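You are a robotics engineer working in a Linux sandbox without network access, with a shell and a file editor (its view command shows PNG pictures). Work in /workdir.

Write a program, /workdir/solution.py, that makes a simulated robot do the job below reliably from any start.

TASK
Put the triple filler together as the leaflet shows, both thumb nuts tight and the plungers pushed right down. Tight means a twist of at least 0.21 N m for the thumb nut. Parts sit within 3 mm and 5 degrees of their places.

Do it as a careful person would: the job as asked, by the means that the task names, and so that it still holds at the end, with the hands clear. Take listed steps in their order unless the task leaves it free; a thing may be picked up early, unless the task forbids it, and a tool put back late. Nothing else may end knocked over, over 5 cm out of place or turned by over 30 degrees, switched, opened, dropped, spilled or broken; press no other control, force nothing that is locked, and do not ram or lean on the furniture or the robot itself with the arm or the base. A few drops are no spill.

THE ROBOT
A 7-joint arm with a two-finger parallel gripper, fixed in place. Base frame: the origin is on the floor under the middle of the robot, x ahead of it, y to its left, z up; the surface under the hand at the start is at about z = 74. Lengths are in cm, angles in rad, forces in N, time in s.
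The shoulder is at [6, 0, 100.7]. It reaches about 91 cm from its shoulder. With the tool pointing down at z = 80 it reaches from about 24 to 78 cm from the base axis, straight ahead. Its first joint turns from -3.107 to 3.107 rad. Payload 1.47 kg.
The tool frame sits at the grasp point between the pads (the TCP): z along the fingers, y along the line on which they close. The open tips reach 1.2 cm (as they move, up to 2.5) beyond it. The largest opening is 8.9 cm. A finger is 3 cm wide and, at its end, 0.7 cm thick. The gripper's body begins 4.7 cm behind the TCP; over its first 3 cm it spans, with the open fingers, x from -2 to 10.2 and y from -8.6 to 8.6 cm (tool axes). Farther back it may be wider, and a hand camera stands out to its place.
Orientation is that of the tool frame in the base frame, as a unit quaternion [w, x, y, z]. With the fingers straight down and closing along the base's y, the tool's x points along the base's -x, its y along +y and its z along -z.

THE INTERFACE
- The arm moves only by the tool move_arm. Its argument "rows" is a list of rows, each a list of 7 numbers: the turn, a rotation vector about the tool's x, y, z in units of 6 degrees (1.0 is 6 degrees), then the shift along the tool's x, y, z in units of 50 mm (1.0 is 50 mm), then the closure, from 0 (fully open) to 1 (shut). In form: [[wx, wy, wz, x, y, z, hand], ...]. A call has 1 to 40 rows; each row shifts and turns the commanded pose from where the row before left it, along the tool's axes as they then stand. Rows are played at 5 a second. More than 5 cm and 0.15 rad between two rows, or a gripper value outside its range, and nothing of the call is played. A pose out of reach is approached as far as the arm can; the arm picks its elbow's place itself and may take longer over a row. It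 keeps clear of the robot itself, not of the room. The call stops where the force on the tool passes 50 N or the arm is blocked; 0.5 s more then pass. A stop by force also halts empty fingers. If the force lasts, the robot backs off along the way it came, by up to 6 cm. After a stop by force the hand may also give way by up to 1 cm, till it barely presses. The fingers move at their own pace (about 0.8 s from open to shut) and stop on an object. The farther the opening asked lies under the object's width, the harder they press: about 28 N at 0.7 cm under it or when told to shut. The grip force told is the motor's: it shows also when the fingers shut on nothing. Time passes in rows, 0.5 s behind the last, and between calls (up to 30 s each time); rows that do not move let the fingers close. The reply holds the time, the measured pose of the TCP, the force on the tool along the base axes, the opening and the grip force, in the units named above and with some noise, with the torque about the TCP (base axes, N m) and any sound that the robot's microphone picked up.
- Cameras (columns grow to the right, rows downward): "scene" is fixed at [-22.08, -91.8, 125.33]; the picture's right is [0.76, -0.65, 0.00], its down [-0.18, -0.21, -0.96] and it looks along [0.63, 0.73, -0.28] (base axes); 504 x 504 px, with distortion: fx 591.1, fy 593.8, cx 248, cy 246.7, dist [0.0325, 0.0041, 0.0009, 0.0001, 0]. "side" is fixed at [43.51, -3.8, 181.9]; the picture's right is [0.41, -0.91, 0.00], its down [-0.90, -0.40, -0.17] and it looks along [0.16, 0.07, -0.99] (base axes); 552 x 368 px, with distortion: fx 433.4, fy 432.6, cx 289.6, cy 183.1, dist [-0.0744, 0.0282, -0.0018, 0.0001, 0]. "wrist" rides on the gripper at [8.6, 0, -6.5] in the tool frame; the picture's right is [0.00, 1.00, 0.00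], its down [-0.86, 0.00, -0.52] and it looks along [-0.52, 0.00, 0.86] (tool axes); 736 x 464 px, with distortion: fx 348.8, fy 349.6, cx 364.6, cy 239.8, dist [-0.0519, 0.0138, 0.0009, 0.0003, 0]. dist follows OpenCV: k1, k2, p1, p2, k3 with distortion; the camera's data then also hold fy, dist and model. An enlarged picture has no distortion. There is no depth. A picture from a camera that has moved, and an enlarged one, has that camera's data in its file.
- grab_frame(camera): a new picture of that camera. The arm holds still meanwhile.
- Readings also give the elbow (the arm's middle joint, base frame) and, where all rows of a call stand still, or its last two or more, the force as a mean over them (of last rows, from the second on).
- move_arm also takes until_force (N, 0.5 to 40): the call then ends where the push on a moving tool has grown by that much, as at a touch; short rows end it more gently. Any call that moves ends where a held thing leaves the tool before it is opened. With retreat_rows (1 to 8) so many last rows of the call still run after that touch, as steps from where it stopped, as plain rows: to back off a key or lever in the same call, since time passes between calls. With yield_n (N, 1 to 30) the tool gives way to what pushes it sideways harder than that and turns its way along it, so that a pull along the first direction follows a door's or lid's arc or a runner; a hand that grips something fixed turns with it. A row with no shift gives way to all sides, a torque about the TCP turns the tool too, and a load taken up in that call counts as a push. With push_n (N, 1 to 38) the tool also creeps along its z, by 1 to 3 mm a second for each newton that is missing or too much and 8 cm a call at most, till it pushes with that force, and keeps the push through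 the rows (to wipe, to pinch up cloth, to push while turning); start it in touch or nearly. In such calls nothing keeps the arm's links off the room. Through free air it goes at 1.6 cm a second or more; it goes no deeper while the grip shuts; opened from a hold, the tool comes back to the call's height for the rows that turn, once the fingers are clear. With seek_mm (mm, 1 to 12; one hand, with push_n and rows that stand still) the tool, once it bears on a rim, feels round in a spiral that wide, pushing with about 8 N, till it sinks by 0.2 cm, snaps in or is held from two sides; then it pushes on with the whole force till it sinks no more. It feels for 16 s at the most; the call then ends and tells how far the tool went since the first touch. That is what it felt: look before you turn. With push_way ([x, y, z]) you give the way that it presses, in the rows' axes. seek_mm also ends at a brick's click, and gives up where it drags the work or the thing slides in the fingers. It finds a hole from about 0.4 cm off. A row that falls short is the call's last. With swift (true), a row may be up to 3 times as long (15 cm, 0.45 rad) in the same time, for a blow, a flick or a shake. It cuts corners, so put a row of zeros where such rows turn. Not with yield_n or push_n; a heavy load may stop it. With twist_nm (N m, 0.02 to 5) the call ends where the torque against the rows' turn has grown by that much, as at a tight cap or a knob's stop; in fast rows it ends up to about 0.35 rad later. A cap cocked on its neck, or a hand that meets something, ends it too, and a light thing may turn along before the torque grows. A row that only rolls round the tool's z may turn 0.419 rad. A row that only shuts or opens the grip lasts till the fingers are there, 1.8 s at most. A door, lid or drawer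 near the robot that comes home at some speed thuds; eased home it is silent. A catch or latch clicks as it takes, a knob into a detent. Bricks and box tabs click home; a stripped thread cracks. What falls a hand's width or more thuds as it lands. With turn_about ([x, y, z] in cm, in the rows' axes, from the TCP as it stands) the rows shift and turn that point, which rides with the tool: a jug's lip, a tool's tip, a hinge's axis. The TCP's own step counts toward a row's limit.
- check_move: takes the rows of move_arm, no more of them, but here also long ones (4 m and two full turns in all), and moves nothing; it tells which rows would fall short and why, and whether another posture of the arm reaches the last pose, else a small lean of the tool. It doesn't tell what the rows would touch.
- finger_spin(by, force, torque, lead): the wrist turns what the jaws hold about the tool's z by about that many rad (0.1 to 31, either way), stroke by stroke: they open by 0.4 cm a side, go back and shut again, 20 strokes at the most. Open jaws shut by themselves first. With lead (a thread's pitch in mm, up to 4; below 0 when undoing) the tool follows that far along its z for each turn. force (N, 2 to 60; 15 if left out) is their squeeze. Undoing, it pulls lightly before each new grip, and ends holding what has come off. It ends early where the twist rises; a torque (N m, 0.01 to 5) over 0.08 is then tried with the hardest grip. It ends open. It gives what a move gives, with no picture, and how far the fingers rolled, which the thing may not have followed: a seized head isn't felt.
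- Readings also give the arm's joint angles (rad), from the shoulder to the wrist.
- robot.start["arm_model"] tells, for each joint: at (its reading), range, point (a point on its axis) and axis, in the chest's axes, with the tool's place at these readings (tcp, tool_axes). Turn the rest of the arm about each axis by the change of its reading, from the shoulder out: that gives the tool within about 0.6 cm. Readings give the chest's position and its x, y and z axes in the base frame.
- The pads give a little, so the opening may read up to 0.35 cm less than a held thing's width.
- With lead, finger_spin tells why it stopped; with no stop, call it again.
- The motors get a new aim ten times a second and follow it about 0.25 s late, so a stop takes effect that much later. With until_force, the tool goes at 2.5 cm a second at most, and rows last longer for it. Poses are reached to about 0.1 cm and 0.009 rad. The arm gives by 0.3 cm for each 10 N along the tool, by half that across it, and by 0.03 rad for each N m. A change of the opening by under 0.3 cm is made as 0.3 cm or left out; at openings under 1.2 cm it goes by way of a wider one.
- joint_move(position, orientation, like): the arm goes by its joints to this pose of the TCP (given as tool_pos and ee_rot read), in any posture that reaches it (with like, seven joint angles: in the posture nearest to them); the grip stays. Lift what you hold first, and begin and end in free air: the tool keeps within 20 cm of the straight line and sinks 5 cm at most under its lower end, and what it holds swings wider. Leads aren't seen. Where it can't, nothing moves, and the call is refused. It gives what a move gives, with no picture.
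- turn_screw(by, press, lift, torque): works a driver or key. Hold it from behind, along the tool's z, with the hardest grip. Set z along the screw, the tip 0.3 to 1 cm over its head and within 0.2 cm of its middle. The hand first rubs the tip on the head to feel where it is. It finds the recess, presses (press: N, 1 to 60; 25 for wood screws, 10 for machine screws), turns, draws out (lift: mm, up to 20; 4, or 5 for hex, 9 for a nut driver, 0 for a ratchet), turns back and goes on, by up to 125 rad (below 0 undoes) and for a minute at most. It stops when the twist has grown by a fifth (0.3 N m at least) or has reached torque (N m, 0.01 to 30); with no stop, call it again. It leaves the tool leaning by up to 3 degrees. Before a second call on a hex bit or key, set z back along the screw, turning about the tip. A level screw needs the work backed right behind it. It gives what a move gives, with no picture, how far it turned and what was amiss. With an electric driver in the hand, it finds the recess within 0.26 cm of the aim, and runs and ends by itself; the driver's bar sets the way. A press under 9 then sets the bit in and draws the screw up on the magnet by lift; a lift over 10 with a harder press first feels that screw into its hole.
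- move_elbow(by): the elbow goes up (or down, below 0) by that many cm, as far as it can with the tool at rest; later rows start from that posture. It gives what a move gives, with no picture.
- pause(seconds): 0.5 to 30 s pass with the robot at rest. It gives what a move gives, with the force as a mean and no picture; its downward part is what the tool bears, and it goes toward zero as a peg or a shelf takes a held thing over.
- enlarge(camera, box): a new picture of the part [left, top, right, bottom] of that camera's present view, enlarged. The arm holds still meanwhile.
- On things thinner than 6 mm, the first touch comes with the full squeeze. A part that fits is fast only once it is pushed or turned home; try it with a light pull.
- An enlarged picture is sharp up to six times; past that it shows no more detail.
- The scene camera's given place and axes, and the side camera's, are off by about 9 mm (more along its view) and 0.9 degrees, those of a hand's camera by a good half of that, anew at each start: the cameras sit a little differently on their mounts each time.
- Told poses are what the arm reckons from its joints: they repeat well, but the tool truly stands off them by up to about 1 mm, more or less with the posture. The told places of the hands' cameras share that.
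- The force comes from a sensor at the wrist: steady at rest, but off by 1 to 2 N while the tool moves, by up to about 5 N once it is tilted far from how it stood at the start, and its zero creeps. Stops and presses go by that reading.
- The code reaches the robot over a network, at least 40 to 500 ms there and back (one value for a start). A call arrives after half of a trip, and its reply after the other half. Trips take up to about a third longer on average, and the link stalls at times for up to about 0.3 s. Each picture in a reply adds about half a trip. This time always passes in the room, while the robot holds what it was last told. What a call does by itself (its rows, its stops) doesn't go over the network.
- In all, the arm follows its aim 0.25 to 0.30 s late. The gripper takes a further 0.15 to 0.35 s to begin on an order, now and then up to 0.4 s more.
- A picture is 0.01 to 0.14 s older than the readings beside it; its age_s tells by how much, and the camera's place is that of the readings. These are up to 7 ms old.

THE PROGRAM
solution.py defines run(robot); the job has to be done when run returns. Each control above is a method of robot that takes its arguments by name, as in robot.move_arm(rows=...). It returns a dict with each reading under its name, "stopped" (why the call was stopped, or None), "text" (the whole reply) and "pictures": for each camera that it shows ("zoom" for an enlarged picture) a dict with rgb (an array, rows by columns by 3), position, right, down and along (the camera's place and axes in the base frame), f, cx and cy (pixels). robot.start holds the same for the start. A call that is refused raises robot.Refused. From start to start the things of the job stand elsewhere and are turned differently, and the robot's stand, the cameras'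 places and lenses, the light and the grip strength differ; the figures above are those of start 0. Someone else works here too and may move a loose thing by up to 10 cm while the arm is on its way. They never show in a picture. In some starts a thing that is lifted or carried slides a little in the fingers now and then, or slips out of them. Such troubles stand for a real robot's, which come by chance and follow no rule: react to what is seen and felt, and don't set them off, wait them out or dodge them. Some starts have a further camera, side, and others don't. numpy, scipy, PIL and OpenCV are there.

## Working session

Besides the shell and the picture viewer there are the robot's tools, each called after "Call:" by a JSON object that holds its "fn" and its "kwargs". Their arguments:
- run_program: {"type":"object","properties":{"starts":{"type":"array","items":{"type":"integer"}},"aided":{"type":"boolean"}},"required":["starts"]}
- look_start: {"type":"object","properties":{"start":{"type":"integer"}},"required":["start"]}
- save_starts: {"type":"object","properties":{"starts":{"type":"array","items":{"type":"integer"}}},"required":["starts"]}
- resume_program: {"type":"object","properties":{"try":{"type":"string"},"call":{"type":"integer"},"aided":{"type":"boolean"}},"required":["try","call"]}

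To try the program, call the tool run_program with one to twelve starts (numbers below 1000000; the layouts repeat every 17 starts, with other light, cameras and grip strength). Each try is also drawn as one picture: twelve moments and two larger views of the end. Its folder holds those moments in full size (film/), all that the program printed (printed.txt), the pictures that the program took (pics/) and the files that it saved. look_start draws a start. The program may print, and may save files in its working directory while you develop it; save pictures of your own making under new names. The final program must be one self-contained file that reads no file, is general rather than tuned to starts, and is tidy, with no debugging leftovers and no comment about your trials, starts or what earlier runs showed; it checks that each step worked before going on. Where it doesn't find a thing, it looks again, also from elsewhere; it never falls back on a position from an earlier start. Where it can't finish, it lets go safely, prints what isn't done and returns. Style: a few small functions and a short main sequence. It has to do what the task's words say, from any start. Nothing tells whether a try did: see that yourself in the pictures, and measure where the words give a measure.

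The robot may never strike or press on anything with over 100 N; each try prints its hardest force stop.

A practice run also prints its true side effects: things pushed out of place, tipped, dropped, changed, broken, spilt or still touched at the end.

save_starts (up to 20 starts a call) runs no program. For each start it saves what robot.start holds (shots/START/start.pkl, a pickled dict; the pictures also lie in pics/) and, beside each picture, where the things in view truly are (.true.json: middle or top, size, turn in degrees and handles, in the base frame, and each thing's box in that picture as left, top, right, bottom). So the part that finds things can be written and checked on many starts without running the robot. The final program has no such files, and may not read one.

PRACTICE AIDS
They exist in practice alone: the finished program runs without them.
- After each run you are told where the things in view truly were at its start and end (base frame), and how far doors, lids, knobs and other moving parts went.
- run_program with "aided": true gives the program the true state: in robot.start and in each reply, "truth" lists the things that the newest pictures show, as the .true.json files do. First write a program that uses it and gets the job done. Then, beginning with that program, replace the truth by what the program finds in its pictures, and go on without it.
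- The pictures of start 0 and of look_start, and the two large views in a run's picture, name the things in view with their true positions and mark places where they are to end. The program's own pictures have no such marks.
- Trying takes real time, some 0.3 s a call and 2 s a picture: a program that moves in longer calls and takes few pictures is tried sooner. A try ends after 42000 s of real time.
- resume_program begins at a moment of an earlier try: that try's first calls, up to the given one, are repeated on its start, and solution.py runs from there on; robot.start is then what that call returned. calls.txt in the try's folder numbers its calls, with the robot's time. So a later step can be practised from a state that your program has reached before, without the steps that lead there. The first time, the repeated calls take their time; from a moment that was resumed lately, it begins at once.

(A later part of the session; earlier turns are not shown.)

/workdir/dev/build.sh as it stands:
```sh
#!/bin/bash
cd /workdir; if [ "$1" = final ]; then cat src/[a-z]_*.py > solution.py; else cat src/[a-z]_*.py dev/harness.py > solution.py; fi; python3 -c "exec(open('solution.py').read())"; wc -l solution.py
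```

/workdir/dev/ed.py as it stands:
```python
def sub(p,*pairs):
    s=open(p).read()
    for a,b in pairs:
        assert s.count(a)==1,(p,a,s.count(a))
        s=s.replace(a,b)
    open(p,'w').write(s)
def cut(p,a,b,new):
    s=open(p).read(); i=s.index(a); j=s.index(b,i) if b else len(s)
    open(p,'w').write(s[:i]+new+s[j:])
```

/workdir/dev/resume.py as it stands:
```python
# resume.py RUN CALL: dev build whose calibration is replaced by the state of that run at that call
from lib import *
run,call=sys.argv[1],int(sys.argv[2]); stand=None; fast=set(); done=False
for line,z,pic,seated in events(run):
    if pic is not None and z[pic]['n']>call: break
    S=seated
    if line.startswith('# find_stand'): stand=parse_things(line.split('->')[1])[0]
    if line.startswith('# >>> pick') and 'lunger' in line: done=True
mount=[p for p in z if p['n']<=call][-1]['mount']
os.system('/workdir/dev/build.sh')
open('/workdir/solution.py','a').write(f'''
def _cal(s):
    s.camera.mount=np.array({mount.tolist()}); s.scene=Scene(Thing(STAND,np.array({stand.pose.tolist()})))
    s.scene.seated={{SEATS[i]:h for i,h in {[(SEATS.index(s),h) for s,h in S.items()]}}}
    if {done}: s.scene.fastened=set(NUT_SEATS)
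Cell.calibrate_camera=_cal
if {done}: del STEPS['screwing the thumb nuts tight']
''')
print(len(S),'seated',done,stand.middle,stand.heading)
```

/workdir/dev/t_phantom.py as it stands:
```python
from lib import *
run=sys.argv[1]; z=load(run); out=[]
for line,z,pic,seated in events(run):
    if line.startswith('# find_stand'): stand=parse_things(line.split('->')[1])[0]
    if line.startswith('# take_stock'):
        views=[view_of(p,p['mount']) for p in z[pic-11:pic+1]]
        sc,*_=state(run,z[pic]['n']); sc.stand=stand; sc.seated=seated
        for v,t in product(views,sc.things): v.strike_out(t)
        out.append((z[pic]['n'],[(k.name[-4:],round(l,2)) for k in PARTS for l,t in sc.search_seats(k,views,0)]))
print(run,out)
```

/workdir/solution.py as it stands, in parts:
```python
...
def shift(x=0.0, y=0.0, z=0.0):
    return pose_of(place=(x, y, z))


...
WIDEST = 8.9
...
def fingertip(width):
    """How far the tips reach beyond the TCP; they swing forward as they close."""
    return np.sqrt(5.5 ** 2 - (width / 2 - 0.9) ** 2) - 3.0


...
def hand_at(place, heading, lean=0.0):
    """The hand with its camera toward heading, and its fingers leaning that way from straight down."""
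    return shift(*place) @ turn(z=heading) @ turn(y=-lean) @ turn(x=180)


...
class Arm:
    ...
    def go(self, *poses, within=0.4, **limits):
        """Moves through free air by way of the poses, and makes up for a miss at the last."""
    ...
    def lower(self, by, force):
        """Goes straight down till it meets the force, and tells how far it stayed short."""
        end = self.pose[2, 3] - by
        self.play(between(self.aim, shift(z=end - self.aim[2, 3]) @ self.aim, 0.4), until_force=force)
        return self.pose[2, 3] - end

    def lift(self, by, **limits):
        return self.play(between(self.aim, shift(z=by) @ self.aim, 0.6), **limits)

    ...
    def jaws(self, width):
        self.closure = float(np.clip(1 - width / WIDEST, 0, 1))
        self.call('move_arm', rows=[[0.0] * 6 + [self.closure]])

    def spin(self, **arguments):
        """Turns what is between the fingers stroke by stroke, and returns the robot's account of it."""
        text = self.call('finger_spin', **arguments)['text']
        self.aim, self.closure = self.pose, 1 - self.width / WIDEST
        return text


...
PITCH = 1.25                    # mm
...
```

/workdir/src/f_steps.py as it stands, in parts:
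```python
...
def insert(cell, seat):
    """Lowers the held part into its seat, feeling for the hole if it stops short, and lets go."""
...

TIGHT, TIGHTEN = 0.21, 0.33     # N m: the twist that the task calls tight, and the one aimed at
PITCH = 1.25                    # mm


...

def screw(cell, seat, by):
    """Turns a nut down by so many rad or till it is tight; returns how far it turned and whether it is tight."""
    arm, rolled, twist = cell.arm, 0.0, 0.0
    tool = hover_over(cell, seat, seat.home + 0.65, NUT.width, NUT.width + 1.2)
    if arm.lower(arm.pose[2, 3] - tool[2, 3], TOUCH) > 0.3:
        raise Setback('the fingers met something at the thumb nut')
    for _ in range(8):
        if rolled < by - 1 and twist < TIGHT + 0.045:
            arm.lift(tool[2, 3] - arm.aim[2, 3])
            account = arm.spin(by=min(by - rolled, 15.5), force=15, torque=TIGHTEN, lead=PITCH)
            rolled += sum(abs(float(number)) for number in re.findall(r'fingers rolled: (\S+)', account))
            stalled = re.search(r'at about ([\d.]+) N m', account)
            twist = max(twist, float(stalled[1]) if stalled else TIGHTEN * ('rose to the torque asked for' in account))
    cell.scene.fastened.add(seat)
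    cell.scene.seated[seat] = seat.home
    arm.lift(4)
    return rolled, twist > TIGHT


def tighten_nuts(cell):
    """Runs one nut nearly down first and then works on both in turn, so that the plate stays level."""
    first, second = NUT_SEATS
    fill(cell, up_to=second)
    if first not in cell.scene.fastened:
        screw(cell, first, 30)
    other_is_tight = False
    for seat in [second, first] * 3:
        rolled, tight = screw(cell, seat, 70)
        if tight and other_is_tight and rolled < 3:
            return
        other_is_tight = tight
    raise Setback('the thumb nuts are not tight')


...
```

Call:
{"fn": "resume_program", "kwargs": {"try": "043_start61", "call": 395, "aided": true}}

```text
start 61: the program ran to its end; ended at 1138 s after 70 calls; force stops 0; side effects: none; picture: runs/046_start61/film.png
truly, at the start (base frame, cm): filler stand middle [52.0, -6.7, 81.1], turned 140.0 degrees; filler nozzle middle [69.8, 6.3, 76.0], turned 156.0 degrees; filler barrel middle [79.2, -27.8, 77.0], turned -13.0 degrees; filler plunger middle [63.5, 35.3, 78.2], turned -162.0 degrees; filler nozzle middle [77.1, 37.6, 76.0], turned 164.0 degrees; filler barrel middle [61.3, -37.7, 77.0], turned -64.0 degrees; filler plunger middle [64.6, 21.0, 78.8], turned -101.0 degrees; filler nozzle middle [82.9, 23.4, 76.0], turned 158.0 degrees; filler barrel middle [48.5, -29.5, 77.0], turned 178.0 degrees; filler plunger middle [63.5, 15.1, 78.8], turned -101.0 degrees; clamp plate middle [71.7, -23.8, 75.9], turned -91.0 degrees; thumb nut middle [74.1, 12.5, 74.7], turned 99.0 degrees; thumb nut middle [73.3, -2.2, 74.7], turned -18.0 degrees
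truly, at the end (base frame, cm): filler stand middle [52.0, -6.7, 81.1], turned 140.0 degrees; filler nozzle middle [55.8, -9.9, 79.0], turned 142.0 degrees; filler barrel middle [52.0, -6.7, 82.9], turned 1.0 degrees; filler plunger middle [63.5, 35.3, 78.2], turned -162.0 degrees; filler nozzle middle [48.2, -3.4, 79.0], turned -142.0 degrees; filler barrel middle [48.2, -3.4, 82.9], turned -16.0 degrees; filler plunger middle [64.6, 21.0, 78.8], turned -101.0 degrees; filler nozzle middle [52.0, -6.6, 79.0], turned 130.0 degrees; filler barrel middle [55.8, -9.9, 82.9], turned -144.0 degrees; filler plunger middle [63.5, 15.1, 78.8], turned -101.0 degrees; clamp plate middle [52.0, -6.7, 86.2], turned -40.0 degrees; thumb nut middle [74.1, 12.5, 74.7], turned 99.0 degrees; thumb nut middle [73.3, -2.2, 74.7], turned -18.0 degrees; plate rest middle [71.7, -23.8, 74.8], turned -91.0 degrees; filler rack middle [61.2, 21.7, 75.7], turned -101.0 degrees; leaflet middle [93.9, -4.4, 87.3], turned -90.0 degrees
Setback: no clamp plate was found that the hand can take
The filler is assembled.
cpu 211 s, 29 pics, 277 MB
```

```bash
cd /workdir/dev && export OMP_NUM_THREADS=1 OPENBLAS_NUM_THREADS=1 && python3 resume.py 043_start64 90 && echo "STEPS=dict(list(STEPS.items())[:4])" >> ../solution.py
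```

```text
1678 solution.py
2 seated False [57.57 -2.11 81.05] 166.7
```

Call:
{"fn": "resume_program", "kwargs": {"try": "043_start64", "call": 88, "aided": true}}

```text
start 64: the program ran to its end; ended at 746 s after 193 calls; force stops 0; side effects: none; picture: runs/047_start64/film.png
truly, at the start (base frame, cm): filler stand middle [57.6, -2.0, 81.1], turned 166.0 degrees; filler nozzle middle [55.6, 13.6, 76.0], turned 164.0 degrees; filler barrel middle [51.3, -30.8, 77.0], turned 49.0 degrees; filler plunger middle [44.7, 11.5, 78.2], turned -61.0 degrees; filler nozzle middle [57.2, 31.0, 76.0], turned -122.0 degrees; filler barrel middle [54.2, -21.9, 77.0], turned -103.0 degrees; filler plunger middle [72.2, 18.8, 78.8], turned -85.0 degrees; filler nozzle middle [85.8, 17.3, 76.0], turned 110.0 degrees; filler barrel middle [57.3, -42.9, 77.0], turned -38.0 degrees; filler plunger middle [72.7, 12.8, 78.8], turned -85.0 degrees; clamp plate middle [71.5, -34.2, 75.9], turned -67.0 degrees; thumb nut middle [77.6, 2.4, 74.7], turned 20.0 degrees; thumb nut middle [69.8, -20.0, 74.7], turned -98.0 degrees; plate rest middle [71.5, -34.2, 74.8], turned -67.0 degrees
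truly, at the end (base frame, cm): filler stand middle [57.6, -2.0, 81.1], turned 166.0 degrees; filler nozzle middle [62.4, -3.2, 79.0], turned 149.0 degrees; filler barrel middle [57.7, -2.1, 82.9], turned 89.0 degrees; filler plunger middle [44.7, 11.5, 78.2], turned -61.0 degrees; filler nozzle middle [57.6, -2.1, 79.0], turned -131.0 degrees; filler barrel middle [62.4, -3.2, 82.9], turned -49.0 degrees; filler plunger middle [72.2, 18.8, 78.8], turned -85.0 degrees; filler nozzle middle [52.8, -0.9, 79.0], turned 165.0 degrees; filler barrel middle [52.8, -0.9, 82.9], turned 9.0 degrees; filler plunger middle [72.7, 12.8, 78.8], turned -85.0 degrees; clamp plate middle [57.7, -2.0, 86.2], turned -14.0 degrees; thumb nut middle [77.6, 2.4, 74.7], turned 20.0 degrees; thumb nut middle [69.8, -20.0, 74.7], turned -98.0 degrees; filler rack middle [68.7, 18.5, 75.7], turned -85.0 degrees; leaflet middle [94.7, -8.6, 87.3], turned -91.0 degrees; plate rest middle [71.5, -34.2, 74.8], turned -67.0 degrees
Setback: no nozzle was found that the hand can take
The filler is assembled.
cpu 158 s, 53 pics, 273 MB
```

```bash
cd /workdir/dev && export OMP_NUM_THREADS=1 OPENBLAS_NUM_THREADS=1 && for r in 043_start62 043_start63 043_start65 047_start64 046_start61; do echo $r $(ls ../runs/$r/pics 2>/dev/null | wc -l); done; for r in 043_start62 043_start63 043_start65 043_start64 043_start66; do [ -d ../runs/$r/pics ] && (timeout 520 python3 t_phantom.py $r 2>&1 | sed 's/np.float64//g' | tail -2) & done; wait; cd ..; dev/build.sh final; python3 -m pyflakes solution.py 2>&1 | head; awk 'length>130' solution.py; grep -n "open(\|truth\|pickle\|print(" solution.py
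```

```text
043_start62 350
043_start63 294
043_start65 236
047_start64 108
046_start61 60
043_start65 [(38, [('zzle', (0.2)), ('zzle', (0.13)), ('zzle', (0.06))]), (63, [('zzle', (0.15)), ('zzle', (0.13)), ('zzle', (0.11))]), (471, [])]
043_start63 [(39, [('zzle', (0.19)), ('zzle', (0.11)), ('zzle', (0.12))]), (252, [('nger', (0.16)), ('nger', (0.11)), ('nger', (0.14)), (' nut', (0.14))]), (369, [('nger', (0.17)), ('nger', (0.1)), ('nger', (0.07))]), (425, [('nger', (0.2)), ('nger', (0.06)), ('nger', (0.08))]), (547, [])]
043_start62 [(38, [('zzle', (0.11)), ('zzle', (0.18)), ('zzle', (0.13))]), (85, [('rrel', (0.16)), ('zzle', (0.15)), ('zzle', (0.17))]), (121, [('rrel', (0.19)), ('zzle', (0.14)), ('zzle', (0.19))]), (194, [('rrel', (0.19)), ('rrel', (0.19)), ('zzle', (0.12))]), (445, [('nger', (0.13)), ('nger', (0.19)), ('nger', (0.14))]), (478, [('nger', (0.12)), ('nger', (0.17)), ('nger', (0.13))]), (612, [])]
043_start66 [(38, [('zzle', (0.18)), ('zzle', (0.17)), ('zzle', (0.13))]), (107, [('rrel', (0.1)), ('rrel', (0.05)), ('zzle', (0.21))]), (173, [('rrel', (0.08)), ('rrel', (0.08)), ('zzle', (0.15))]), (252, [('rrel', (0.14)), ('rrel', (0.07))]), (331, [('late', (0.08))]), (350, [('late', (0.18))]), (369, [('late', (0.09))]), (388, [('late', (0.11))]), (407, [('late', (0.04))]), (426, [('late', (0.08))]), (445, [('late', (0.12))]), (464, [('late', (0.07))]), (483, [('late', (0.13))]), (502, [('late', (0.04))]), (521, [('late', (0.09))]), (540, [('late', (0.14))]), (559, [('late', (0.09))]), (578, [('late', (0.14))])]
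043_start64 [(38, [('zzle', (0.14)), ('zzle', (0.2)), ('zzle', (0.17))]), (109, [('rrel', (0.1)), ('rrel', (0.13)), ('zzle', (0.11))]), (128, [('rrel', (0.13)), ('rrel', (0.21)), ('zzle', (0.17))]), (147, [('rrel', (0.07)), ('rrel', (0.12)), ('zzle', (0.07))]), (166, [('rrel', (0.15)), ('rrel', (0.17)), ('zzle', (0.1))]), (185, [('rrel', (0.07)), ('rrel', (0.09)), ('zzle', (0.11))]), (204, [('rrel', (0.09)), ('rrel', (0.14)), ('zzle', (0.15))]), (223, [('rrel', (0.12)), ('rrel', (0.2)), ('zzle', (0.16))]), (242, [('rrel', (0.07)), ('rrel', (0.1)), ('zzle', (0.06))]), (261, [('rrel', (0.13)), ('rrel', (0.15)), ('zzle', (0.14))]), (280, [('rrel', (0.07)), ('rrel', (0.12)), ('zzle', (0.02))]), (299, [('rrel', (0.11)), ('rrel', (0.15)), ('zzle', (0.12))]), (342, [('rrel', (0.12)), ('rrel', (0.14)), ('zzle', (0.14))]), (471, [('rrel', (0.07))]), (511, [('rrel', (0.06))]), (591, [('nger', (0.07)), ('nger', (0.14)), ('nger', (0.23)), (' nut', (0.14)), (' nut', (0.19))]), (624, [('nger', (0.11)), ('nger', (0.19)), ('nger', (0.25)), (' nut', (0.12)), (' nut', (0.18))]), (657, [('nger', (0.05)), ('nger', (0.16)), ('nger', (0.25)), (' nut', (0.18)), (' nut', (0.2))]), (690, [('nger', (0.06)), ('nger', (0.09)), ('nger', (0.16)), (' nut', (0.33)), (' nut', (0.11))]), (768, [('nger', (0.08)), ('nger', (0.14)), ('nger', (0.28)), (' nut', (0.16))]), (956, [])]
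1588 solution.py
python3.13: No module named pyflakes
1566:            print(f'Setback: {setback}')
1586:            print('Not done:', ', '.join(list(STEPS)[index:]))
1588:    print('The filler is assembled.')
```

Call:
{"fn": "run_program", "kwargs": {"starts": [121,122,123,124,125,126,127,128,129,130]}}

```text
start 121: the program ran to its end; ended at 1217 s after 407 calls; force stops 0; side effects: none; picture: runs/048_start121/film.png
truly, at the start (base frame, cm): filler stand middle [64.5, 3.8, 81.1], turned -90.0 degrees; filler nozzle middle [81.5, 39.2, 76.0], turned 4.0 degrees; filler barrel middle [76.9, -8.0, 77.0], turned 138.0 degrees; filler plunger middle [61.1, 44.4, 78.2], turned 119.0 degrees; filler nozzle middle [49.3, 5.4, 76.0], turned 29.0 degrees; filler barrel middle [54.3, -1.5, 77.0], turned -38.0 degrees; filler plunger middle [58.3, 30.7, 78.8], turned -88.0 degrees; filler nozzle middle [48.5, 13.0, 76.0], turned -130.0 degrees; filler barrel middle [44.3, -16.0, 77.0], turned 46.0 degrees; filler plunger middle [58.5, 24.7, 78.8], turned -88.0 degrees; clamp plate middle [69.6, -23.6, 75.9], turned -97.0 degrees; thumb nut middle [72.8, 18.9, 74.7], turned -95.0 degrees; thumb nut middle [74.0, 6.3, 74.7], turned 163.0 degrees; filler rack middle [54.8, 30.6, 75.7], turned -88.0 degrees
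truly, at the end (base frame, cm): filler stand middle [64.4, 3.8, 81.1], turned -90.0 degrees; filler nozzle middle [64.4, 8.8, 79.0], turned 49.0 degrees; filler barrel middle [64.4, 3.8, 82.9], turned -138.0 degrees; filler plunger middle [64.5, 8.9, 85.3], turned 133.0 degrees; filler nozzle middle [64.5, -1.2, 79.0], turned -26.0 degrees; filler barrel middle [64.5, -1.3, 82.9], turned -90.0 degrees; filler plunger middle [64.5, 3.8, 85.3], turned -65.0 degrees; filler nozzle middle [64.4, 3.8, 79.0], turned -88.0 degrees; filler barrel middle [64.5, 8.8, 82.9], turned 139.0 degrees; filler plunger middle [64.5, -1.2, 85.3], turned 150.0 degrees; clamp plate middle [64.4, 3.9, 86.2], turned 90.0 degrees; thumb nut middle [64.4, 13.6, 87.2], turned 46.0 degrees; thumb nut middle [64.5, -6.0, 87.3], turned -138.0 degrees; plate rest middle [69.6, -23.6, 74.8], turned -97.0 degrees
The filler is assembled.

start 122: the program ran to its end; ended at 1162 s after 405 calls; force stops 0; side effects: none; picture: runs/048_start122/film.png
truly, at the start (base frame, cm): filler stand middle [63.1, 2.8, 81.1], turned -92.0 degrees; filler nozzle middle [48.7, 19.2, 76.0], turned 42.0 degrees; filler barrel middle [46.1, 3.1, 77.0], turned 83.0 degrees; filler plunger middle [52.0, 33.1, 78.2], turned 41.0 degrees; filler nozzle middle [76.0, 13.8, 76.0], turned -122.0 degrees; filler barrel middle [51.6, -3.4, 77.0], turned 38.0 degrees; filler plunger middle [68.7, 26.1, 78.8], turned -88.0 degrees; filler nozzle middle [52.1, 7.6, 76.0], turned -112.0 degrees; filler barrel middle [48.6, -32.3, 77.0], turned -123.0 degrees; filler plunger middle [68.9, 20.1, 78.8], turned -88.0 degrees; clamp plate middle [64.9, -24.8, 75.9], turned -80.0 degrees; thumb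 nut middle [77.2, -3.5, 74.7], turned -106.0 degrees; thumb nut middle [79.9, 5.3, 74.7], turned 3.0 degrees
truly, at the end (base frame, cm): filler stand middle [63.1, 2.8, 81.1], turned -92.0 degrees; filler nozzle middle [63.2, 7.7, 79.0], turned 76.0 degrees; filler barrel middle [63.2, 2.8, 82.9], turned 135.0 degrees; filler plunger middle [63.3, 7.8, 85.3], turned 61.0 degrees; filler nozzle middle [63.1, 2.8, 79.0], turned -65.0 degrees; filler barrel middle [63.0, -2.2, 82.9], turned 35.0 degrees; filler plunger middle [63.1, 2.8, 85.3], turned -53.0 degrees; filler nozzle middle [63.0, -2.2, 79.0], turned -172.0 degrees; filler barrel middle [63.3, 7.7, 82.9], turned -23.0 degrees; filler plunger middle [63.0, -2.2, 85.3], turned 152.0 degrees; clamp plate middle [63.0, 2.9, 86.2], turned 88.0 degrees; thumb nut middle [62.8, -7.0, 87.3], turned -67.0 degrees; thumb nut middle [63.4, 12.6, 87.2], turned -178.0 degrees; plate rest middle [64.9, -24.8, 74.8], turned -80.0 degrees
The filler is assembled.

start 123: the program ran to its end; ended at 1208 s after 409 calls; force stops 0; side effects: none; picture: runs/048_start123/film.png
truly, at the start (base frame, cm): filler stand middle [54.6, 8.9, 81.1], turned 4.0 degrees; filler nozzle middle [77.9, 30.0, 76.0], turned -86.0 degrees; filler barrel middle [45.3, -6.1, 77.0], turned 89.0 degrees; filler plunger middle [49.2, 31.3, 78.2], turned -77.0 degrees; filler nozzle middle [73.3, 8.8, 76.0], turned 74.0 degrees; filler barrel middle [52.9, -9.7, 77.0], turned -42.0 degrees; filler plunger middle [46.7, 20.7, 78.2], turned 33.0 degrees; filler nozzle middle [71.5, 16.4, 76.0], turned 154.0 degrees; filler barrel middle [61.1, -5.7, 77.0], turned 126.0 degrees; filler plunger middle [70.0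, 26.0, 78.8], turned -90.0 degrees; clamp plate middle [71.9, -25.3, 75.9], turned -91.0 degrees; thumb nut middle [74.2, 3.0, 74.7], turned -106.0 degrees; thumb nut middle [68.7, -3.1, 74.7], turned -17.0 degrees
truly, at the end (base frame, cm): filler stand middle [54.5, 8.9, 81.1], turned 4.0 degrees; filler nozzle middle [59.6, 9.3, 79.0], turned -96.0 degrees; filler barrel middle [54.6, 8.9, 82.9], turned 108.0 degrees; filler plunger middle [59.6, 9.3, 85.3], turned -102.0 degrees; filler nozzle middle [54.6, 8.9, 79.0], turned 105.0 degrees; filler barrel middle [59.6, 9.4, 82.9], turned -25.0 degrees; filler plunger middle [49.6, 8.6, 85.3], turned 12.0 degrees; filler nozzle middle [49.6, 8.5, 79.0], turned 119.0 degrees; filler barrel middle [49.7, 8.5, 82.9], turned 142.0 degrees; filler plunger middle [54.6, 9.0, 85.3], turned -111.0 degrees; clamp plate middle [54.6, 9.0, 86.2], turned 4.0 degrees; thumb nut middle [64.3, 9.6, 87.2], turned 101.0 degrees; thumb nut middle [44.8, 8.2, 87.3], turned 63.0 degrees; plate rest middle [71.9, -25.3, 74.8], turned -91.0 degrees
The filler is assembled.

start 124: the program ran to its end; ended at 1254 s after 408 calls; force stops 0; side effects: none; picture: runs/048_start124/film.png
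truly, at the start (base frame, cm): filler stand middle [52.4, -7.6, 81.1], turned 104.0 degrees; filler nozzle middle [75.5, 10.7, 76.0], turned 25.0 degrees; filler barrel middle [79.2, -25.4, 77.0], turned -177.0 degrees; filler plunger middle [70.3, 26.5, 78.2], turned 82.0 degrees; filler nozzle middle [81.9, 25.1, 76.0], turned -155.0 degrees; filler barrel middle [52.1, -40.9, 77.0], turned -64.0 degrees; filler plunger middle [58.6, 24.0, 78.8], turned -102.0 degrees; filler nozzle middle [64.3, -1.1, 76.0], turned -174.0 degrees; filler barrel middle [53.3, -26.0, 77.0], turned 152.0 degrees; filler plunger middle [59.9, 10.0, 78.2], turned 64.0 degrees; clamp plate middle [65.9, -28.2, 75.9], turned -87.0 degrees; thumb nut middle [79.6, -10.3, 74.7], turned -90.0 degrees; thumb nut middle [76.0, -15.1, 74.7], turned 71.0 degrees; plate rest middle [65.9, -28.2, 74.8], turned -87.0 degrees
truly, at the end (base frame, cm): filler stand middle [52.4, -7.5, 81.1], turned 104.0 degrees; filler nozzle middle [52.5, -7.5, 79.0], turned -61.0 degrees; filler barrel middle [52.5, -7.5, 82.9], turned 135.0 degrees; filler plunger middle [51.2, -2.7, 85.3], turned 14.0 degrees; filler nozzle middle [51.2, -2.7, 79.0], turned -109.0 degrees; filler barrel middle [51.2, -2.7, 82.9], turned -58.0 degrees; filler plunger middle [52.5, -7.5, 85.3], turned -173.0 degrees; filler nozzle middle [53.7, -12.4, 79.0], turned 137.0 degrees; filler barrel middle [53.7, -12.4, 82.9], turned 159.0 degrees; filler plunger middle [53.6, -12.3, 85.3], turned 6.0 degrees; clamp plate middle [52.4, -7.5, 86.2], turned -76.0 degrees; thumb nut middle [50.1, 2.0, 87.2], turned 90.0 degrees; thumb nut middle [54.8, -17.1, 87.3], turned 93.0 degrees; filler rack middle [55.1, 24.7, 75.7],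 turned -102.0 degrees
The filler is assembled.

start 125: the program ran to its end; ended at 2119 s after 606 calls; force stops 0; side effects: none; picture: runs/048_start125/film.png
truly, at the start (base frame, cm): filler stand middle [63.8, -0.2, 81.1], turned -88.0 degrees; filler nozzle middle [52.2, 35.4, 76.0], turned -97.0 degrees; filler barrel middle [51.2, -7.5, 77.0], turned 148.0 degrees; filler plunger middle [59.3, 40.8, 78.2], turned -119.0 degrees; filler nozzle middle [81.8, 25.8, 76.0], turned -116.0 degrees; filler barrel middle [51.4, -27.0, 77.0], turned 39.0 degrees; filler plunger middle [67.8, 29.6, 78.8], turned -108.0 degrees; filler nozzle middle [50.6, 18.3, 76.0], turned -72.0 degrees; filler barrel middle [73.9, -10.8, 77.0], turned 139.0 degrees; filler plunger middle [58.9, 16.2, 78.2], turned 106.0 degrees; clamp plate middle [68.5, -28.1, 75.9], turned -79.0 degrees; thumb nut middle [76.4, 8.3, 74.7], turned 31.0 degrees; thumb nut middle [74.8, 2.3, 74.7], turned 136.0 degrees; filler rack middle [64.5, 30.7, 75.7], turned -108.0 degrees
truly, at the end (base frame, cm): filler stand middle [63.8, -0.2, 81.1], turned -88.0 degrees; filler nozzle middle [63.6, 4.7, 79.0], turned -140.0 degrees; filler barrel middle [64.1, -5.3, 82.9], turned 94.0 degrees; filler plunger middle [63.6, 4.7, 85.3], turned -107.0 degrees; filler nozzle middle [63.8, -0.3, 79.0], turned -119.0 degrees; filler barrel middle [63.5, 4.7, 82.9], turned 136.0 degrees; filler plunger middle [63.9, -0.3, 85.3], turned 163.0 degrees; filler nozzle middle [64.0, -5.3, 79.0], turned 51.0 degrees; filler barrel middle [63.9, -0.3, 82.9], turned 91.0 degrees; filler plunger middle [64.1, -5.3, 85.3], turned -28.0 degrees; clamp plate middle [63.7, -0.3,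 86.2], turned -88.0 degrees; thumb nut middle [63.4, 9.6, 87.2], turned 140.0 degrees; thumb nut middle [64.1, -10.0, 87.2], turned 119.0 degrees; plate rest middle [68.5, -28.1, 74.8], turned -79.0 degrees
Setback: stopped in row 12: the held thing left the tool
Setback: the nozzle is not where it was
Setback: the thumb nuts are not tight
The filler is assembled.

start 126: the program ran to its end; ended at 1378 s after 451 calls; force stops 0; side effects: none; picture: runs/048_start126/film.png
truly, at the start (base frame, cm): filler stand middle [51.2, -5.3, 81.1], turned 12.0 degrees; filler nozzle middle [78.0, 11.7, 76.0], turned -69.0 degrees; filler barrel middle [55.2, -22.6, 77.0], turned 73.0 degrees; filler plunger middle [51.0, 36.2, 78.2], turned 27.0 degrees; filler nozzle middle [77.8, 2.4, 76.0], turned -151.0 degrees; filler barrel middle [79.0, -14.0, 77.0], turned -156.0 degrees; filler plunger middle [52.1, 20.3, 78.2], turned 78.0 degrees; filler nozzle middle [49.0, 7.8, 76.0], turned 42.0 degrees; filler barrel middle [48.7, -29.9, 77.0], turned 168.0 degrees; filler plunger middle [60.1, 14.3, 78.2], turned -105.0 degrees; clamp plate middle [66.7, -27.2, 75.9], turned -107.0 degrees; thumb nut middle [68.5, 1.5, 74.7], turned 169.0 degrees; thumb nut middle [74.8, -5.5, 74.7], turned 159.0 degrees
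truly, at the end (base frame, cm): filler stand middle [51.2, -5.3, 81.1], turned 12.0 degrees; filler nozzle middle [56.1, -4.2, 79.0], turned -85.0 degrees; filler barrel middle [46.5, -6.3, 82.9], turned 71.0 degrees; filler plunger middle [56.1, -4.2, 85.3], turned -16.0 degrees; filler nozzle middle [51.3, -5.3, 79.0], turned -147.0 degrees; filler barrel middle [56.2, -4.2, 82.9], turned -138.0 degrees; filler plunger middle [51.3, -5.2, 85.3], turned 50.0 degrees; filler nozzle middle [46.4, -6.3, 79.0], turned 25.0 degrees; filler barrel middle [51.3, -5.3, 82.9], turned -158.0 degrees; filler plunger middle [46.4, -6.3, 85.3], turned -125.0 degrees; clamp plate middle [51.3, -5.2, 86.2], turned 12.0 degrees; thumb nut middle [41.6, -7.4, 87.2], turned 175.0 degrees; thumb nut middle [60.8, -3.2, 87.2], turned -37.0 degrees; filler rack middle [66.5, 27.0, 75.7], turned -90.0 degrees
Setback: stopped in row 16: the held thing left the tool
The filler is assembled.

start 127: the program ran to its end; ended at 1519 s after 555 calls; force stops 0; side effects: none; picture: runs/048_start127/film.png
truly, at the start (base frame, cm): filler stand middle [54.2, -9.3, 81.1], turned 85.0 degrees; filler nozzle middle [64.7, 0.2, 76.0], turned -102.0 degrees; filler barrel middle [55.3, -29.0, 77.0], turned 139.0 degrees; filler plunger middle [52.5, 11.7, 78.2], turned 94.0 degrees; filler nozzle middle [73.5, -9.7, 76.0], turned 105.0 degrees; filler barrel middle [81.7, -41.1, 77.0], turned 177.0 degrees; filler plunger middle [72.8, 18.0, 78.8], turned -90.0 degrees; filler nozzle middle [80.3, 10.2, 76.0], turned 175.0 degrees; filler barrel middle [51.8, -43.0, 77.0], turned -170.0 degrees; filler plunger middle [70.8, 4.8, 78.2], turned -144.0 degrees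; clamp plate middle [70.5, -37.5, 75.9], turned -84.0 degrees; thumb nut middle [71.9, -1.1, 74.7], turned -73.0 degrees; thumb nut middle [72.5, -18.1, 74.7], turned -40.0 degrees
truly, at the end (base frame, cm): filler stand middle [54.2, -9.5, 81.1], turned 85.0 degrees; filler nozzle middle [53.8, -14.4, 79.0], turned -164.0 degrees; filler barrel middle [53.8, -14.4, 82.9], turned 123.0 degrees; filler plunger middle [53.8, -14.5, 85.3], turned 14.0 degrees; filler nozzle middle [54.2, -9.5, 79.0], turned -38.0 degrees; filler barrel middle [54.6, -4.5, 82.9], turned -60.0 degrees; filler plunger middle [54.6, -4.5, 85.3], turned -171.0 degrees; filler nozzle middle [54.6, -4.5, 79.0], turned -151.0 degrees; filler barrel middle [54.3, -9.4, 82.9], turned 173.0 degrees; filler plunger middle [54.2, -9.4, 85.3], turned 147.0 degrees; clamp plate middle [54.1, -9.4, 86.2], turned -95.0 degrees; thumb nut middle [53.3, -19.2, 87.3], turned 162.0 degrees; thumb nut middle [55.0, 0.3, 87.2], turned 115.0 degrees; filler rack middle [69.3, 18.0, 75.7], turned -90.0 degrees
Setback: the nozzle is not where it was
Setback: the nozzle was not seen in its seat
Setback: stopped in row 5: the held thing left the tool
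Setback: stopped in row 3: the held thing left the tool
The filler is assembled.

start 128: the program ran to its end; ended at 1195 s after 412 calls; force stops 0; side effects: none; picture: runs/048_start128/film.png
truly, at the start (base frame, cm): filler stand middle [56.7, -14.7, 81.1], turned -76.0 degrees; filler nozzle middle [50.5, 15.7, 76.0], turned 11.0 degrees; filler barrel middle [78.9, -34.7, 77.0], turned -115.0 degrees; filler plunger middle [65.7, 29.0, 78.2], turned -73.0 degrees; filler nozzle middle [47.7, 29.0, 76.0], turned -95.0 degrees; filler barrel middle [45.1, -32.5, 77.0], turned 0.0 degrees; filler plunger middle [75.1, 13.0, 78.8], turned -114.0 degrees; filler nozzle middle [58.9, 21.8, 76.0], turned -90.0 degrees; filler barrel middle [56.7, -34.2, 77.0], turned 96.0 degrees; filler plunger middle [72.7, 7.5, 78.8], turned -114.0 degrees; clamp plate middle [67.8, -41.5, 75.9], turned -93.0 degrees; thumb nut middle [70.8, -1.7, 74.7], turned 156.0 degrees; thumb nut middle [70.0, -25.9, 74.7], turned 169.0 degrees; filler rack middle [71.9, 14.4, 75.7], turned -114.0 degrees
truly, at the end (base frame, cm): filler stand middle [56.7, -14.7, 81.1], turned -76.0 degrees; filler nozzle middle [58.0, -19.5, 79.0], turned -59.0 degrees; filler barrel middle [55.6, -9.9, 82.9], turned 18.0 degrees; filler plunger middle [55.6, -9.8, 85.3], turned -137.0 degrees; filler nozzle middle [55.5, -9.9, 79.0], turned -172.0 degrees; filler barrel middle [56.8, -14.7, 82.9], turned -11.0 degrees; filler plunger middle [56.8, -14.7, 85.3], turned -167.0 degrees; filler nozzle middle [56.8, -14.7, 79.0], turned -170.0 degrees; filler barrel middle [58.0, -19.5, 82.9], turned 116.0 degrees; filler plunger middle [58.0, -19.5, 85.3], turned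 169.0 degrees; clamp plate middle [56.7, -14.7, 86.2], turned -76.0 degrees; thumb nut middle [54.4, -5.2, 87.2], turned -32.0 degrees; thumb nut middle [59.1, -24.2, 87.3], turned -125.0 degrees; filler rack middle [71.9, 14.4, 75.7], turned -114.0 degrees
The filler is assembled.

start 129: the program ran to its end; ended at 1348 s after 466 calls; force stops 0; side effects: none; picture: runs/048_start129/film.png
truly, at the start (base frame, cm): filler stand middle [52.0, -6.7, 81.1], turned 140.0 degrees; filler nozzle middle [69.8, 6.3, 76.0], turned 156.0 degrees; filler barrel middle [79.2, -27.8, 77.0], turned -13.0 degrees; filler plunger middle [63.5, 35.3, 78.2], turned -162.0 degrees; filler nozzle middle [77.1, 37.6, 76.0], turned 164.0 degrees; filler barrel middle [61.3, -37.7, 77.0], turned -64.0 degrees; filler plunger middle [64.6, 21.0, 78.8], turned -101.0 degrees; filler nozzle middle [82.9, 23.4, 76.0], turned 158.0 degrees; filler barrel middle [48.5, -29.5, 77.0], turned 178.0 degrees; filler plunger middle [63.5, 15.1, 78.8], turned -101.0 degrees; clamp plate middle [71.7, -23.8, 75.9], turned -91.0 degrees; thumb nut middle [74.1, 12.5, 74.7], turned 99.0 degrees; thumb nut middle [73.3, -2.2, 74.7], turned -18.0 degrees; filler rack middle [61.2, 21.7, 75.7], turned -101.0 degrees
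truly, at the end (base frame, cm): filler stand middle [52.0, -6.7, 81.1], turned 140.0 degrees; filler nozzle middle [55.9, -9.9, 79.0], turned 135.0 degrees; filler barrel middle [48.2, -3.6, 82.9], turned -21.0 degrees; filler plunger middle [48.2, -3.6, 85.3], turned 156.0 degrees; filler nozzle middle [48.2, -3.6, 79.0], turned -138.0 degrees; filler barrel middle [52.1, -6.7, 82.9], turned -43.0 degrees; filler plunger middle [52.1, -6.8, 85.3], turned -135.0 degrees; filler nozzle middle [52.0, -6.7, 79.0], turned 129.0 degrees; filler barrel middle [56.0, -9.9, 82.9], turned -155.0 degrees; filler plunger middle [55.9, -9.9, 85.3], turned -156.0 degrees; clamp plate middle [52.0, -6.8, 86.2], turned -40.0 degrees; thumb nut middle [44.4, -0.4, 87.2], turned -150.0 degrees; thumb nut middle [59.5, -12.9, 87.3], turned 23.0 degrees; filler rack middle [61.2, 21.7, 75.7], turned -101.0 degrees
Setback: stopped in row 5: the held thing left the tool
The filler is assembled.

start 130: the program ran to its end; ended at 1194 s after 409 calls; force stops 0; side effects: none; picture: runs/048_start130/film.png
truly, at the start (base frame, cm): filler stand middle [63.5, 0.0, 81.1], turned -90.0 degrees; filler nozzle middle [81.7, 32.3, 76.0], turned -59.0 degrees; filler barrel middle [41.5, -25.6, 77.0], turned 82.0 degrees; filler plunger middle [54.1, 30.2, 78.2], turned -96.0 degrees; filler nozzle middle [42.3, 11.8, 76.0], turned 125.0 degrees; filler barrel middle [58.7, -25.6, 77.0], turned -174.0 degrees; filler plunger middle [57.1, 23.7, 78.2], turned 66.0 degrees; filler nozzle middle [65.5, 15.8, 76.0], turned -2.0 degrees; filler barrel middle [55.3, -17.3, 77.0], turned 108.0 degrees; filler plunger middle [70.0, 21.0, 78.8], turned -90.0 degrees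; clamp plate middle [74.3, -27.6, 75.9], turned -97.0 degrees; thumb nut middle [78.4, 1.1, 74.7], turned 6.0 degrees; thumb nut middle [76.0, -4.4, 74.7], turned -159.0 degrees; plate rest middle [74.3, -27.6, 74.8], turned -97.0 degrees
truly, at the end (base frame, cm): filler stand middle [63.5, 0.0, 81.1], turned -90.0 degrees; filler nozzle middle [63.4, 5.0, 79.0], turned -19.0 degrees; filler barrel middle [63.4, 5.0, 82.9], turned -179.0 degrees; filler plunger middle [63.5, 5.0, 85.3], turned -77.0 degrees; filler nozzle middle [63.5, -0.1, 79.0], turned 46.0 degrees; filler barrel middle [63.5, 0.0, 82.9], turned -92.0 degrees; filler plunger middle [63.5, 0.0, 85.3], turned 94.0 degrees; filler nozzle middle [63.5, -5.0, 79.0], turned -19.0 degrees; filler barrel middle [63.5, -5.0, 82.9], turned 83.0 degrees; filler plunger middle [63.5, -5.0, 85.3], turned -178.0 degrees; clamp plate middle [63.4, 0.0, 86.2], turned -90.0 degrees; thumb nut middle [63.5, 9.8, 87.2], turned 149.0 degrees; thumb nut middle [63.5, -9.8, 87.3], turned -122.0 degrees; plate rest middle [74.3, -27.6, 74.8], turned -97.0 degrees
The filler is assembled.
```

```bash
cd /workdir && cp solution.py dev/solution_048.py && grep finger_spin runs/048_start125/calls.txt | tr '\n' ';'; echo; for s in 121 122 123 124 126 127 128 129 130; do echo -n "$s:$(grep -c finger_spin runs/048_start$s/calls.txt) "; done; echo; grep -h finger_spin runs/0[234]*/log.txt | grep -o "stopped: .*" | sort | uniq -c | sort -k1 -n -r | head -40
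```

```text
341 860.2 s finger_spin;343 922.6 s finger_spin;356 1001.2 s finger_spin;358 1064.7 s finger_spin;360 1114.5 s finger_spin;371 1162.7 s finger_spin;373 1213.6 s finger_spin;384 1277.4 s finger_spin;395 1329.6 s finger_spin;406 1407.1 s finger_spin;408 1476.7 s finger_spin;410 1504.2 s finger_spin;421 1559.3 s finger_spin;451 1641.0 s finger_spin;462 1696.7 s finger_spin;473 1784.9 s finger_spin;475 1835.9 s finger_spin;486 1867.1 s finger_spin;
121:8 122:8 123:7 124:8 126:9 127:7 128:7 129:10 130:8 
    122 stopped: the twist at the wrist rose to the torque asked for
      9 stopped: it turns too hard, or the strokes slip, at about 0.24 N m
      8 stopped: it turns too hard, or the strokes slip, at about 0.23 N m
      5 stopped: it turns too hard, or the strokes slip, at about 0.28 N m
      5 stopped: it turns too hard, or the strokes slip, at about 0.27 N m
      5 stopped: it turns too hard, or the strokes slip, at about 0.25 N m
      4 stopped: it turns too hard, or the strokes slip, at about 0.26 N m
      4 stopped: it turns too hard, or the strokes slip, at about 0.22 N m
      1 stopped: it turns too hard, or the strokes slip, at about 0.31 N m
      1 stopped: it turns too hard, or the strokes slip, at about 0.29 N m
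      1 stopped: it turns too hard, or the strokes slip, at about 0.21 N m
      1 stopped: it turns too hard, or the strokes slip, at about 0.18 N m
```

```bash
cd /workdir && dev/build.sh && cat > dev/twist_check.py <<'E'

def _run(robot):
    print([l for l in robot.start['text'].split('\n') if 'stop' in l or 'roll' in l or 'strok' in l])
    arm=Arm(robot); arm.closure=1-arm.width/WIDEST; arm.lift(5); arm.jaws(3.9)
    def nuts():
        t=robot.grab_frame(camera='scene')['truth']; return sorted([(x['centre'],x['yaw']) for x in t if x['name']=='thumb nut'],key=lambda p:p[0][1])
    arm.lift(6)
    for (c,_) in nuts():
        tool=hand_at((c[0],c[1],74+12.5+.65+fingertip(2.7)),0)
        arm.go(shift(z=8)@tool,shift(z=3.5)@tool,within=.1); arm.lower(3.5,6)
        print('nut',c,nuts())
        for tq in (.15,.21,.25,.33):
            text=arm.spin(by=3,force=15,torque=tq,lead=PITCH)
            print('  ',tq,[l for l in text.split('\n') if 'stop' in l or 'roll' in l or 'strok' in l],[y for _,y in nuts()])
        arm.lift(8)
E
cat dev/twist_check.py >> solution.py
```

```text
1678 solution.py
```

Call:
{"fn": "resume_program", "kwargs": {"try": "048_start125", "call": 486, "aided": true}}

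```text
start 125: the program ran to its end; ended at 2051 s after 30 calls; force stops 0; side effects: none; picture: runs/049_start125/film.png
truly, at the start (base frame, cm): filler stand middle [63.8, -0.2, 81.1], turned -88.0 degrees; filler nozzle middle [52.2, 35.4, 76.0], turned -97.0 degrees; filler barrel middle [51.2, -7.5, 77.0], turned 148.0 degrees; filler plunger middle [59.3, 40.8, 78.2], turned -119.0 degrees; filler nozzle middle [81.8, 25.8, 76.0], turned -116.0 degrees; filler barrel middle [51.4, -27.0, 77.0], turned 39.0 degrees; filler plunger middle [67.8, 29.6, 78.8], turned -108.0 degrees; filler nozzle middle [50.6, 18.3, 76.0], turned -72.0 degrees; filler barrel middle [73.9, -10.8, 77.0], turned 139.0 degrees; filler plunger middle [58.9, 16.2, 78.2], turned 106.0 degrees; clamp plate middle [68.5, -28.1, 75.9], turned -79.0 degrees; thumb nut middle [76.4, 8.3, 74.7], turned 31.0 degrees; thumb nut middle [74.8, 2.3, 74.7], turned 136.0 degrees; filler rack middle [64.5, 30.7, 75.7], turned -108.0 degrees
truly, at the end (base frame, cm): filler stand middle [63.8, -0.2, 81.1], turned -88.0 degrees; filler nozzle middle [63.6, 4.7, 79.0], turned -141.0 degrees; filler barrel middle [64.1, -5.3, 82.9], turned 94.0 degrees; filler plunger middle [59.3, 40.8, 78.2], turned -119.0 degrees; filler nozzle middle [63.8, -0.3, 79.0], turned -119.0 degrees; filler barrel middle [63.5, 4.6, 82.9], turned 136.0 degrees; filler plunger middle [67.8, 29.6, 78.8], turned -108.0 degrees; filler nozzle middle [64.0, -5.3, 79.0], turned 51.0 degrees; filler barrel middle [63.9, -0.3, 82.9], turned 91.0 degrees; filler plunger middle [58.9, 16.2, 78.2], turned 106.0 degrees; clamp plate middle [63.7, -0.3, 86.2], turned -88.0 degrees; thumb nut middle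 [63.4, 9.6, 87.2], turned 140.0 degrees; thumb nut middle [64.1, -10.0, 87.2], turned 112.0 degrees; filler rack middle [64.5, 30.7, 75.7], turned -108.0 degrees; leaflet middle [94.1, -1.8, 87.3], turned -87.0 degrees; plate rest middle [68.5, -28.1, 74.8], turned -79.0 degrees
['fingers rolled: 0.628', 'strokes: 2', 'stopped: the twist at the wrist rose to the torque asked for']
nut [64.1, -10.0, 87.2] [([64.1, -10.0, 87.2], 119.0), ([63.4, 9.6, 87.2], 140.0)]
   0.15 ['fingers rolled: 0.0', 'strokes: 2', 'stopped: the twist at the wrist rose to the torque asked for'] [118.0, 140.0]
   0.21 ['fingers rolled: 0.017', 'strokes: 2', 'stopped: the twist at the wrist rose to the torque asked for'] [118.0, 140.0]
   0.25 ['fingers rolled: 1.309', 'strokes: 2', 'stopped: the twist at the wrist rose to the torque asked for'] [116.0, 140.0]
   0.33 ['fingers rolled: 3.002', 'strokes: 5'] [112.0, 140.0]
nut [63.4, 9.6, 87.2] [([64.1, -10.0, 87.2], 112.0), ([63.4, 9.5, 87.2], 140.0)]
   0.15 ['fingers rolled: 0.017', 'strokes: 2', 'stopped: the twist at the wrist rose to the torque asked for'] [112.0, 140.0]
   0.21 ['fingers rolled: 0.175', 'strokes: 2', 'stopped: the twist at the wrist rose to the torque asked for'] [112.0, 140.0]
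   0.25 ['fingers rolled: 0.017', 'strokes: 2', 'stopped: the twist at the wrist rose to the torque asked for'] [112.0, 140.0]
   0.33 ['fingers rolled: 3.002', 'strokes: 6'] [112.0, 140.0]
cpu 0 s, 0 pics, 89 MB
```

```bash
cd /workdir && export OMP_NUM_THREADS=1 OPENBLAS_NUM_THREADS=1 && python3 - <<'E'
import sys; sys.path.insert(0,'dev')
from ed import *
sub('src/f_steps.py',
 ("TIGHT, TIGHTEN = 0.21, 0.33     # N m: the twist that the task calls tight, and the one aimed at\nPITCH = 1.25                    # mm\n",
  "TIGHT = 0.21                        # N m, the twist that the task calls tight\nAIMS = (0.33, 0.33, 0.28, 0.26)     # N m, round by round; they sink because weak pads slip before the first\nPITCH = 1.25                        # mm\n"),
 ("def screw(cell, seat, by):","def screw(cell, seat, by, aim):"),
 ("torque=TIGHTEN,","torque=aim,"),
 ("else TIGHTEN * (","else aim * ("),
 ("screw(cell, first, 30)","screw(cell, first, 30, AIMS[0])"),
 ("    for seat in [second, first] * 3:\n        rolled, tight = screw(cell, seat, 70)","    for aim, seat in product(AIMS, (second, first)):\n        rolled, tight = screw(cell, seat, 70, aim)"))
E
sed -i 's/# N m, round by round; they sink because weak pads slip before the first/# N m, round by round; a weak grip may slip short of the higher ones/' src/f_steps.py
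grep -n TIGHTEN src/*.py; dev/build.sh final; diff solution.py dev/solution_048.py
```

```text
1589 solution.py
1461,1463c1461,1462
< TIGHT = 0.21                        # N m, the twist that the task calls tight
< AIMS = (0.33, 0.33, 0.28, 0.26)     # N m, round by round; a weak grip may slip short of the higher ones
< PITCH = 1.25                        # mm
---
> TIGHT, TIGHTEN = 0.21, 0.33     # N m: the twist that the task calls tight, and the one aimed at
> PITCH = 1.25                    # mm
1481c1480
< def screw(cell, seat, by, aim):
---
> def screw(cell, seat, by):
1490c1489
<             account = arm.spin(by=min(by - rolled, 15.5), force=15, torque=aim, lead=PITCH)
---
>             account = arm.spin(by=min(by - rolled, 15.5), force=15, torque=TIGHTEN, lead=PITCH)
1493c1492
<             twist = max(twist, float(stalled[1]) if stalled else aim * ('rose to the torque asked for' in account))
---
>             twist = max(twist, float(stalled[1]) if stalled else TIGHTEN * ('rose to the torque asked for' in account))
1505c1504
<         screw(cell, first, 30, AIMS[0])
---
>         screw(cell, first, 30)
1507,1508c1506,1507
<     for aim, seat in product(AIMS, (second, first)):
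<         rolled, tight = screw(cell, seat, 70, aim)
---
>     for seat in [second, first] * 3:
>         rolled, tight = screw(cell, seat, 70)
```

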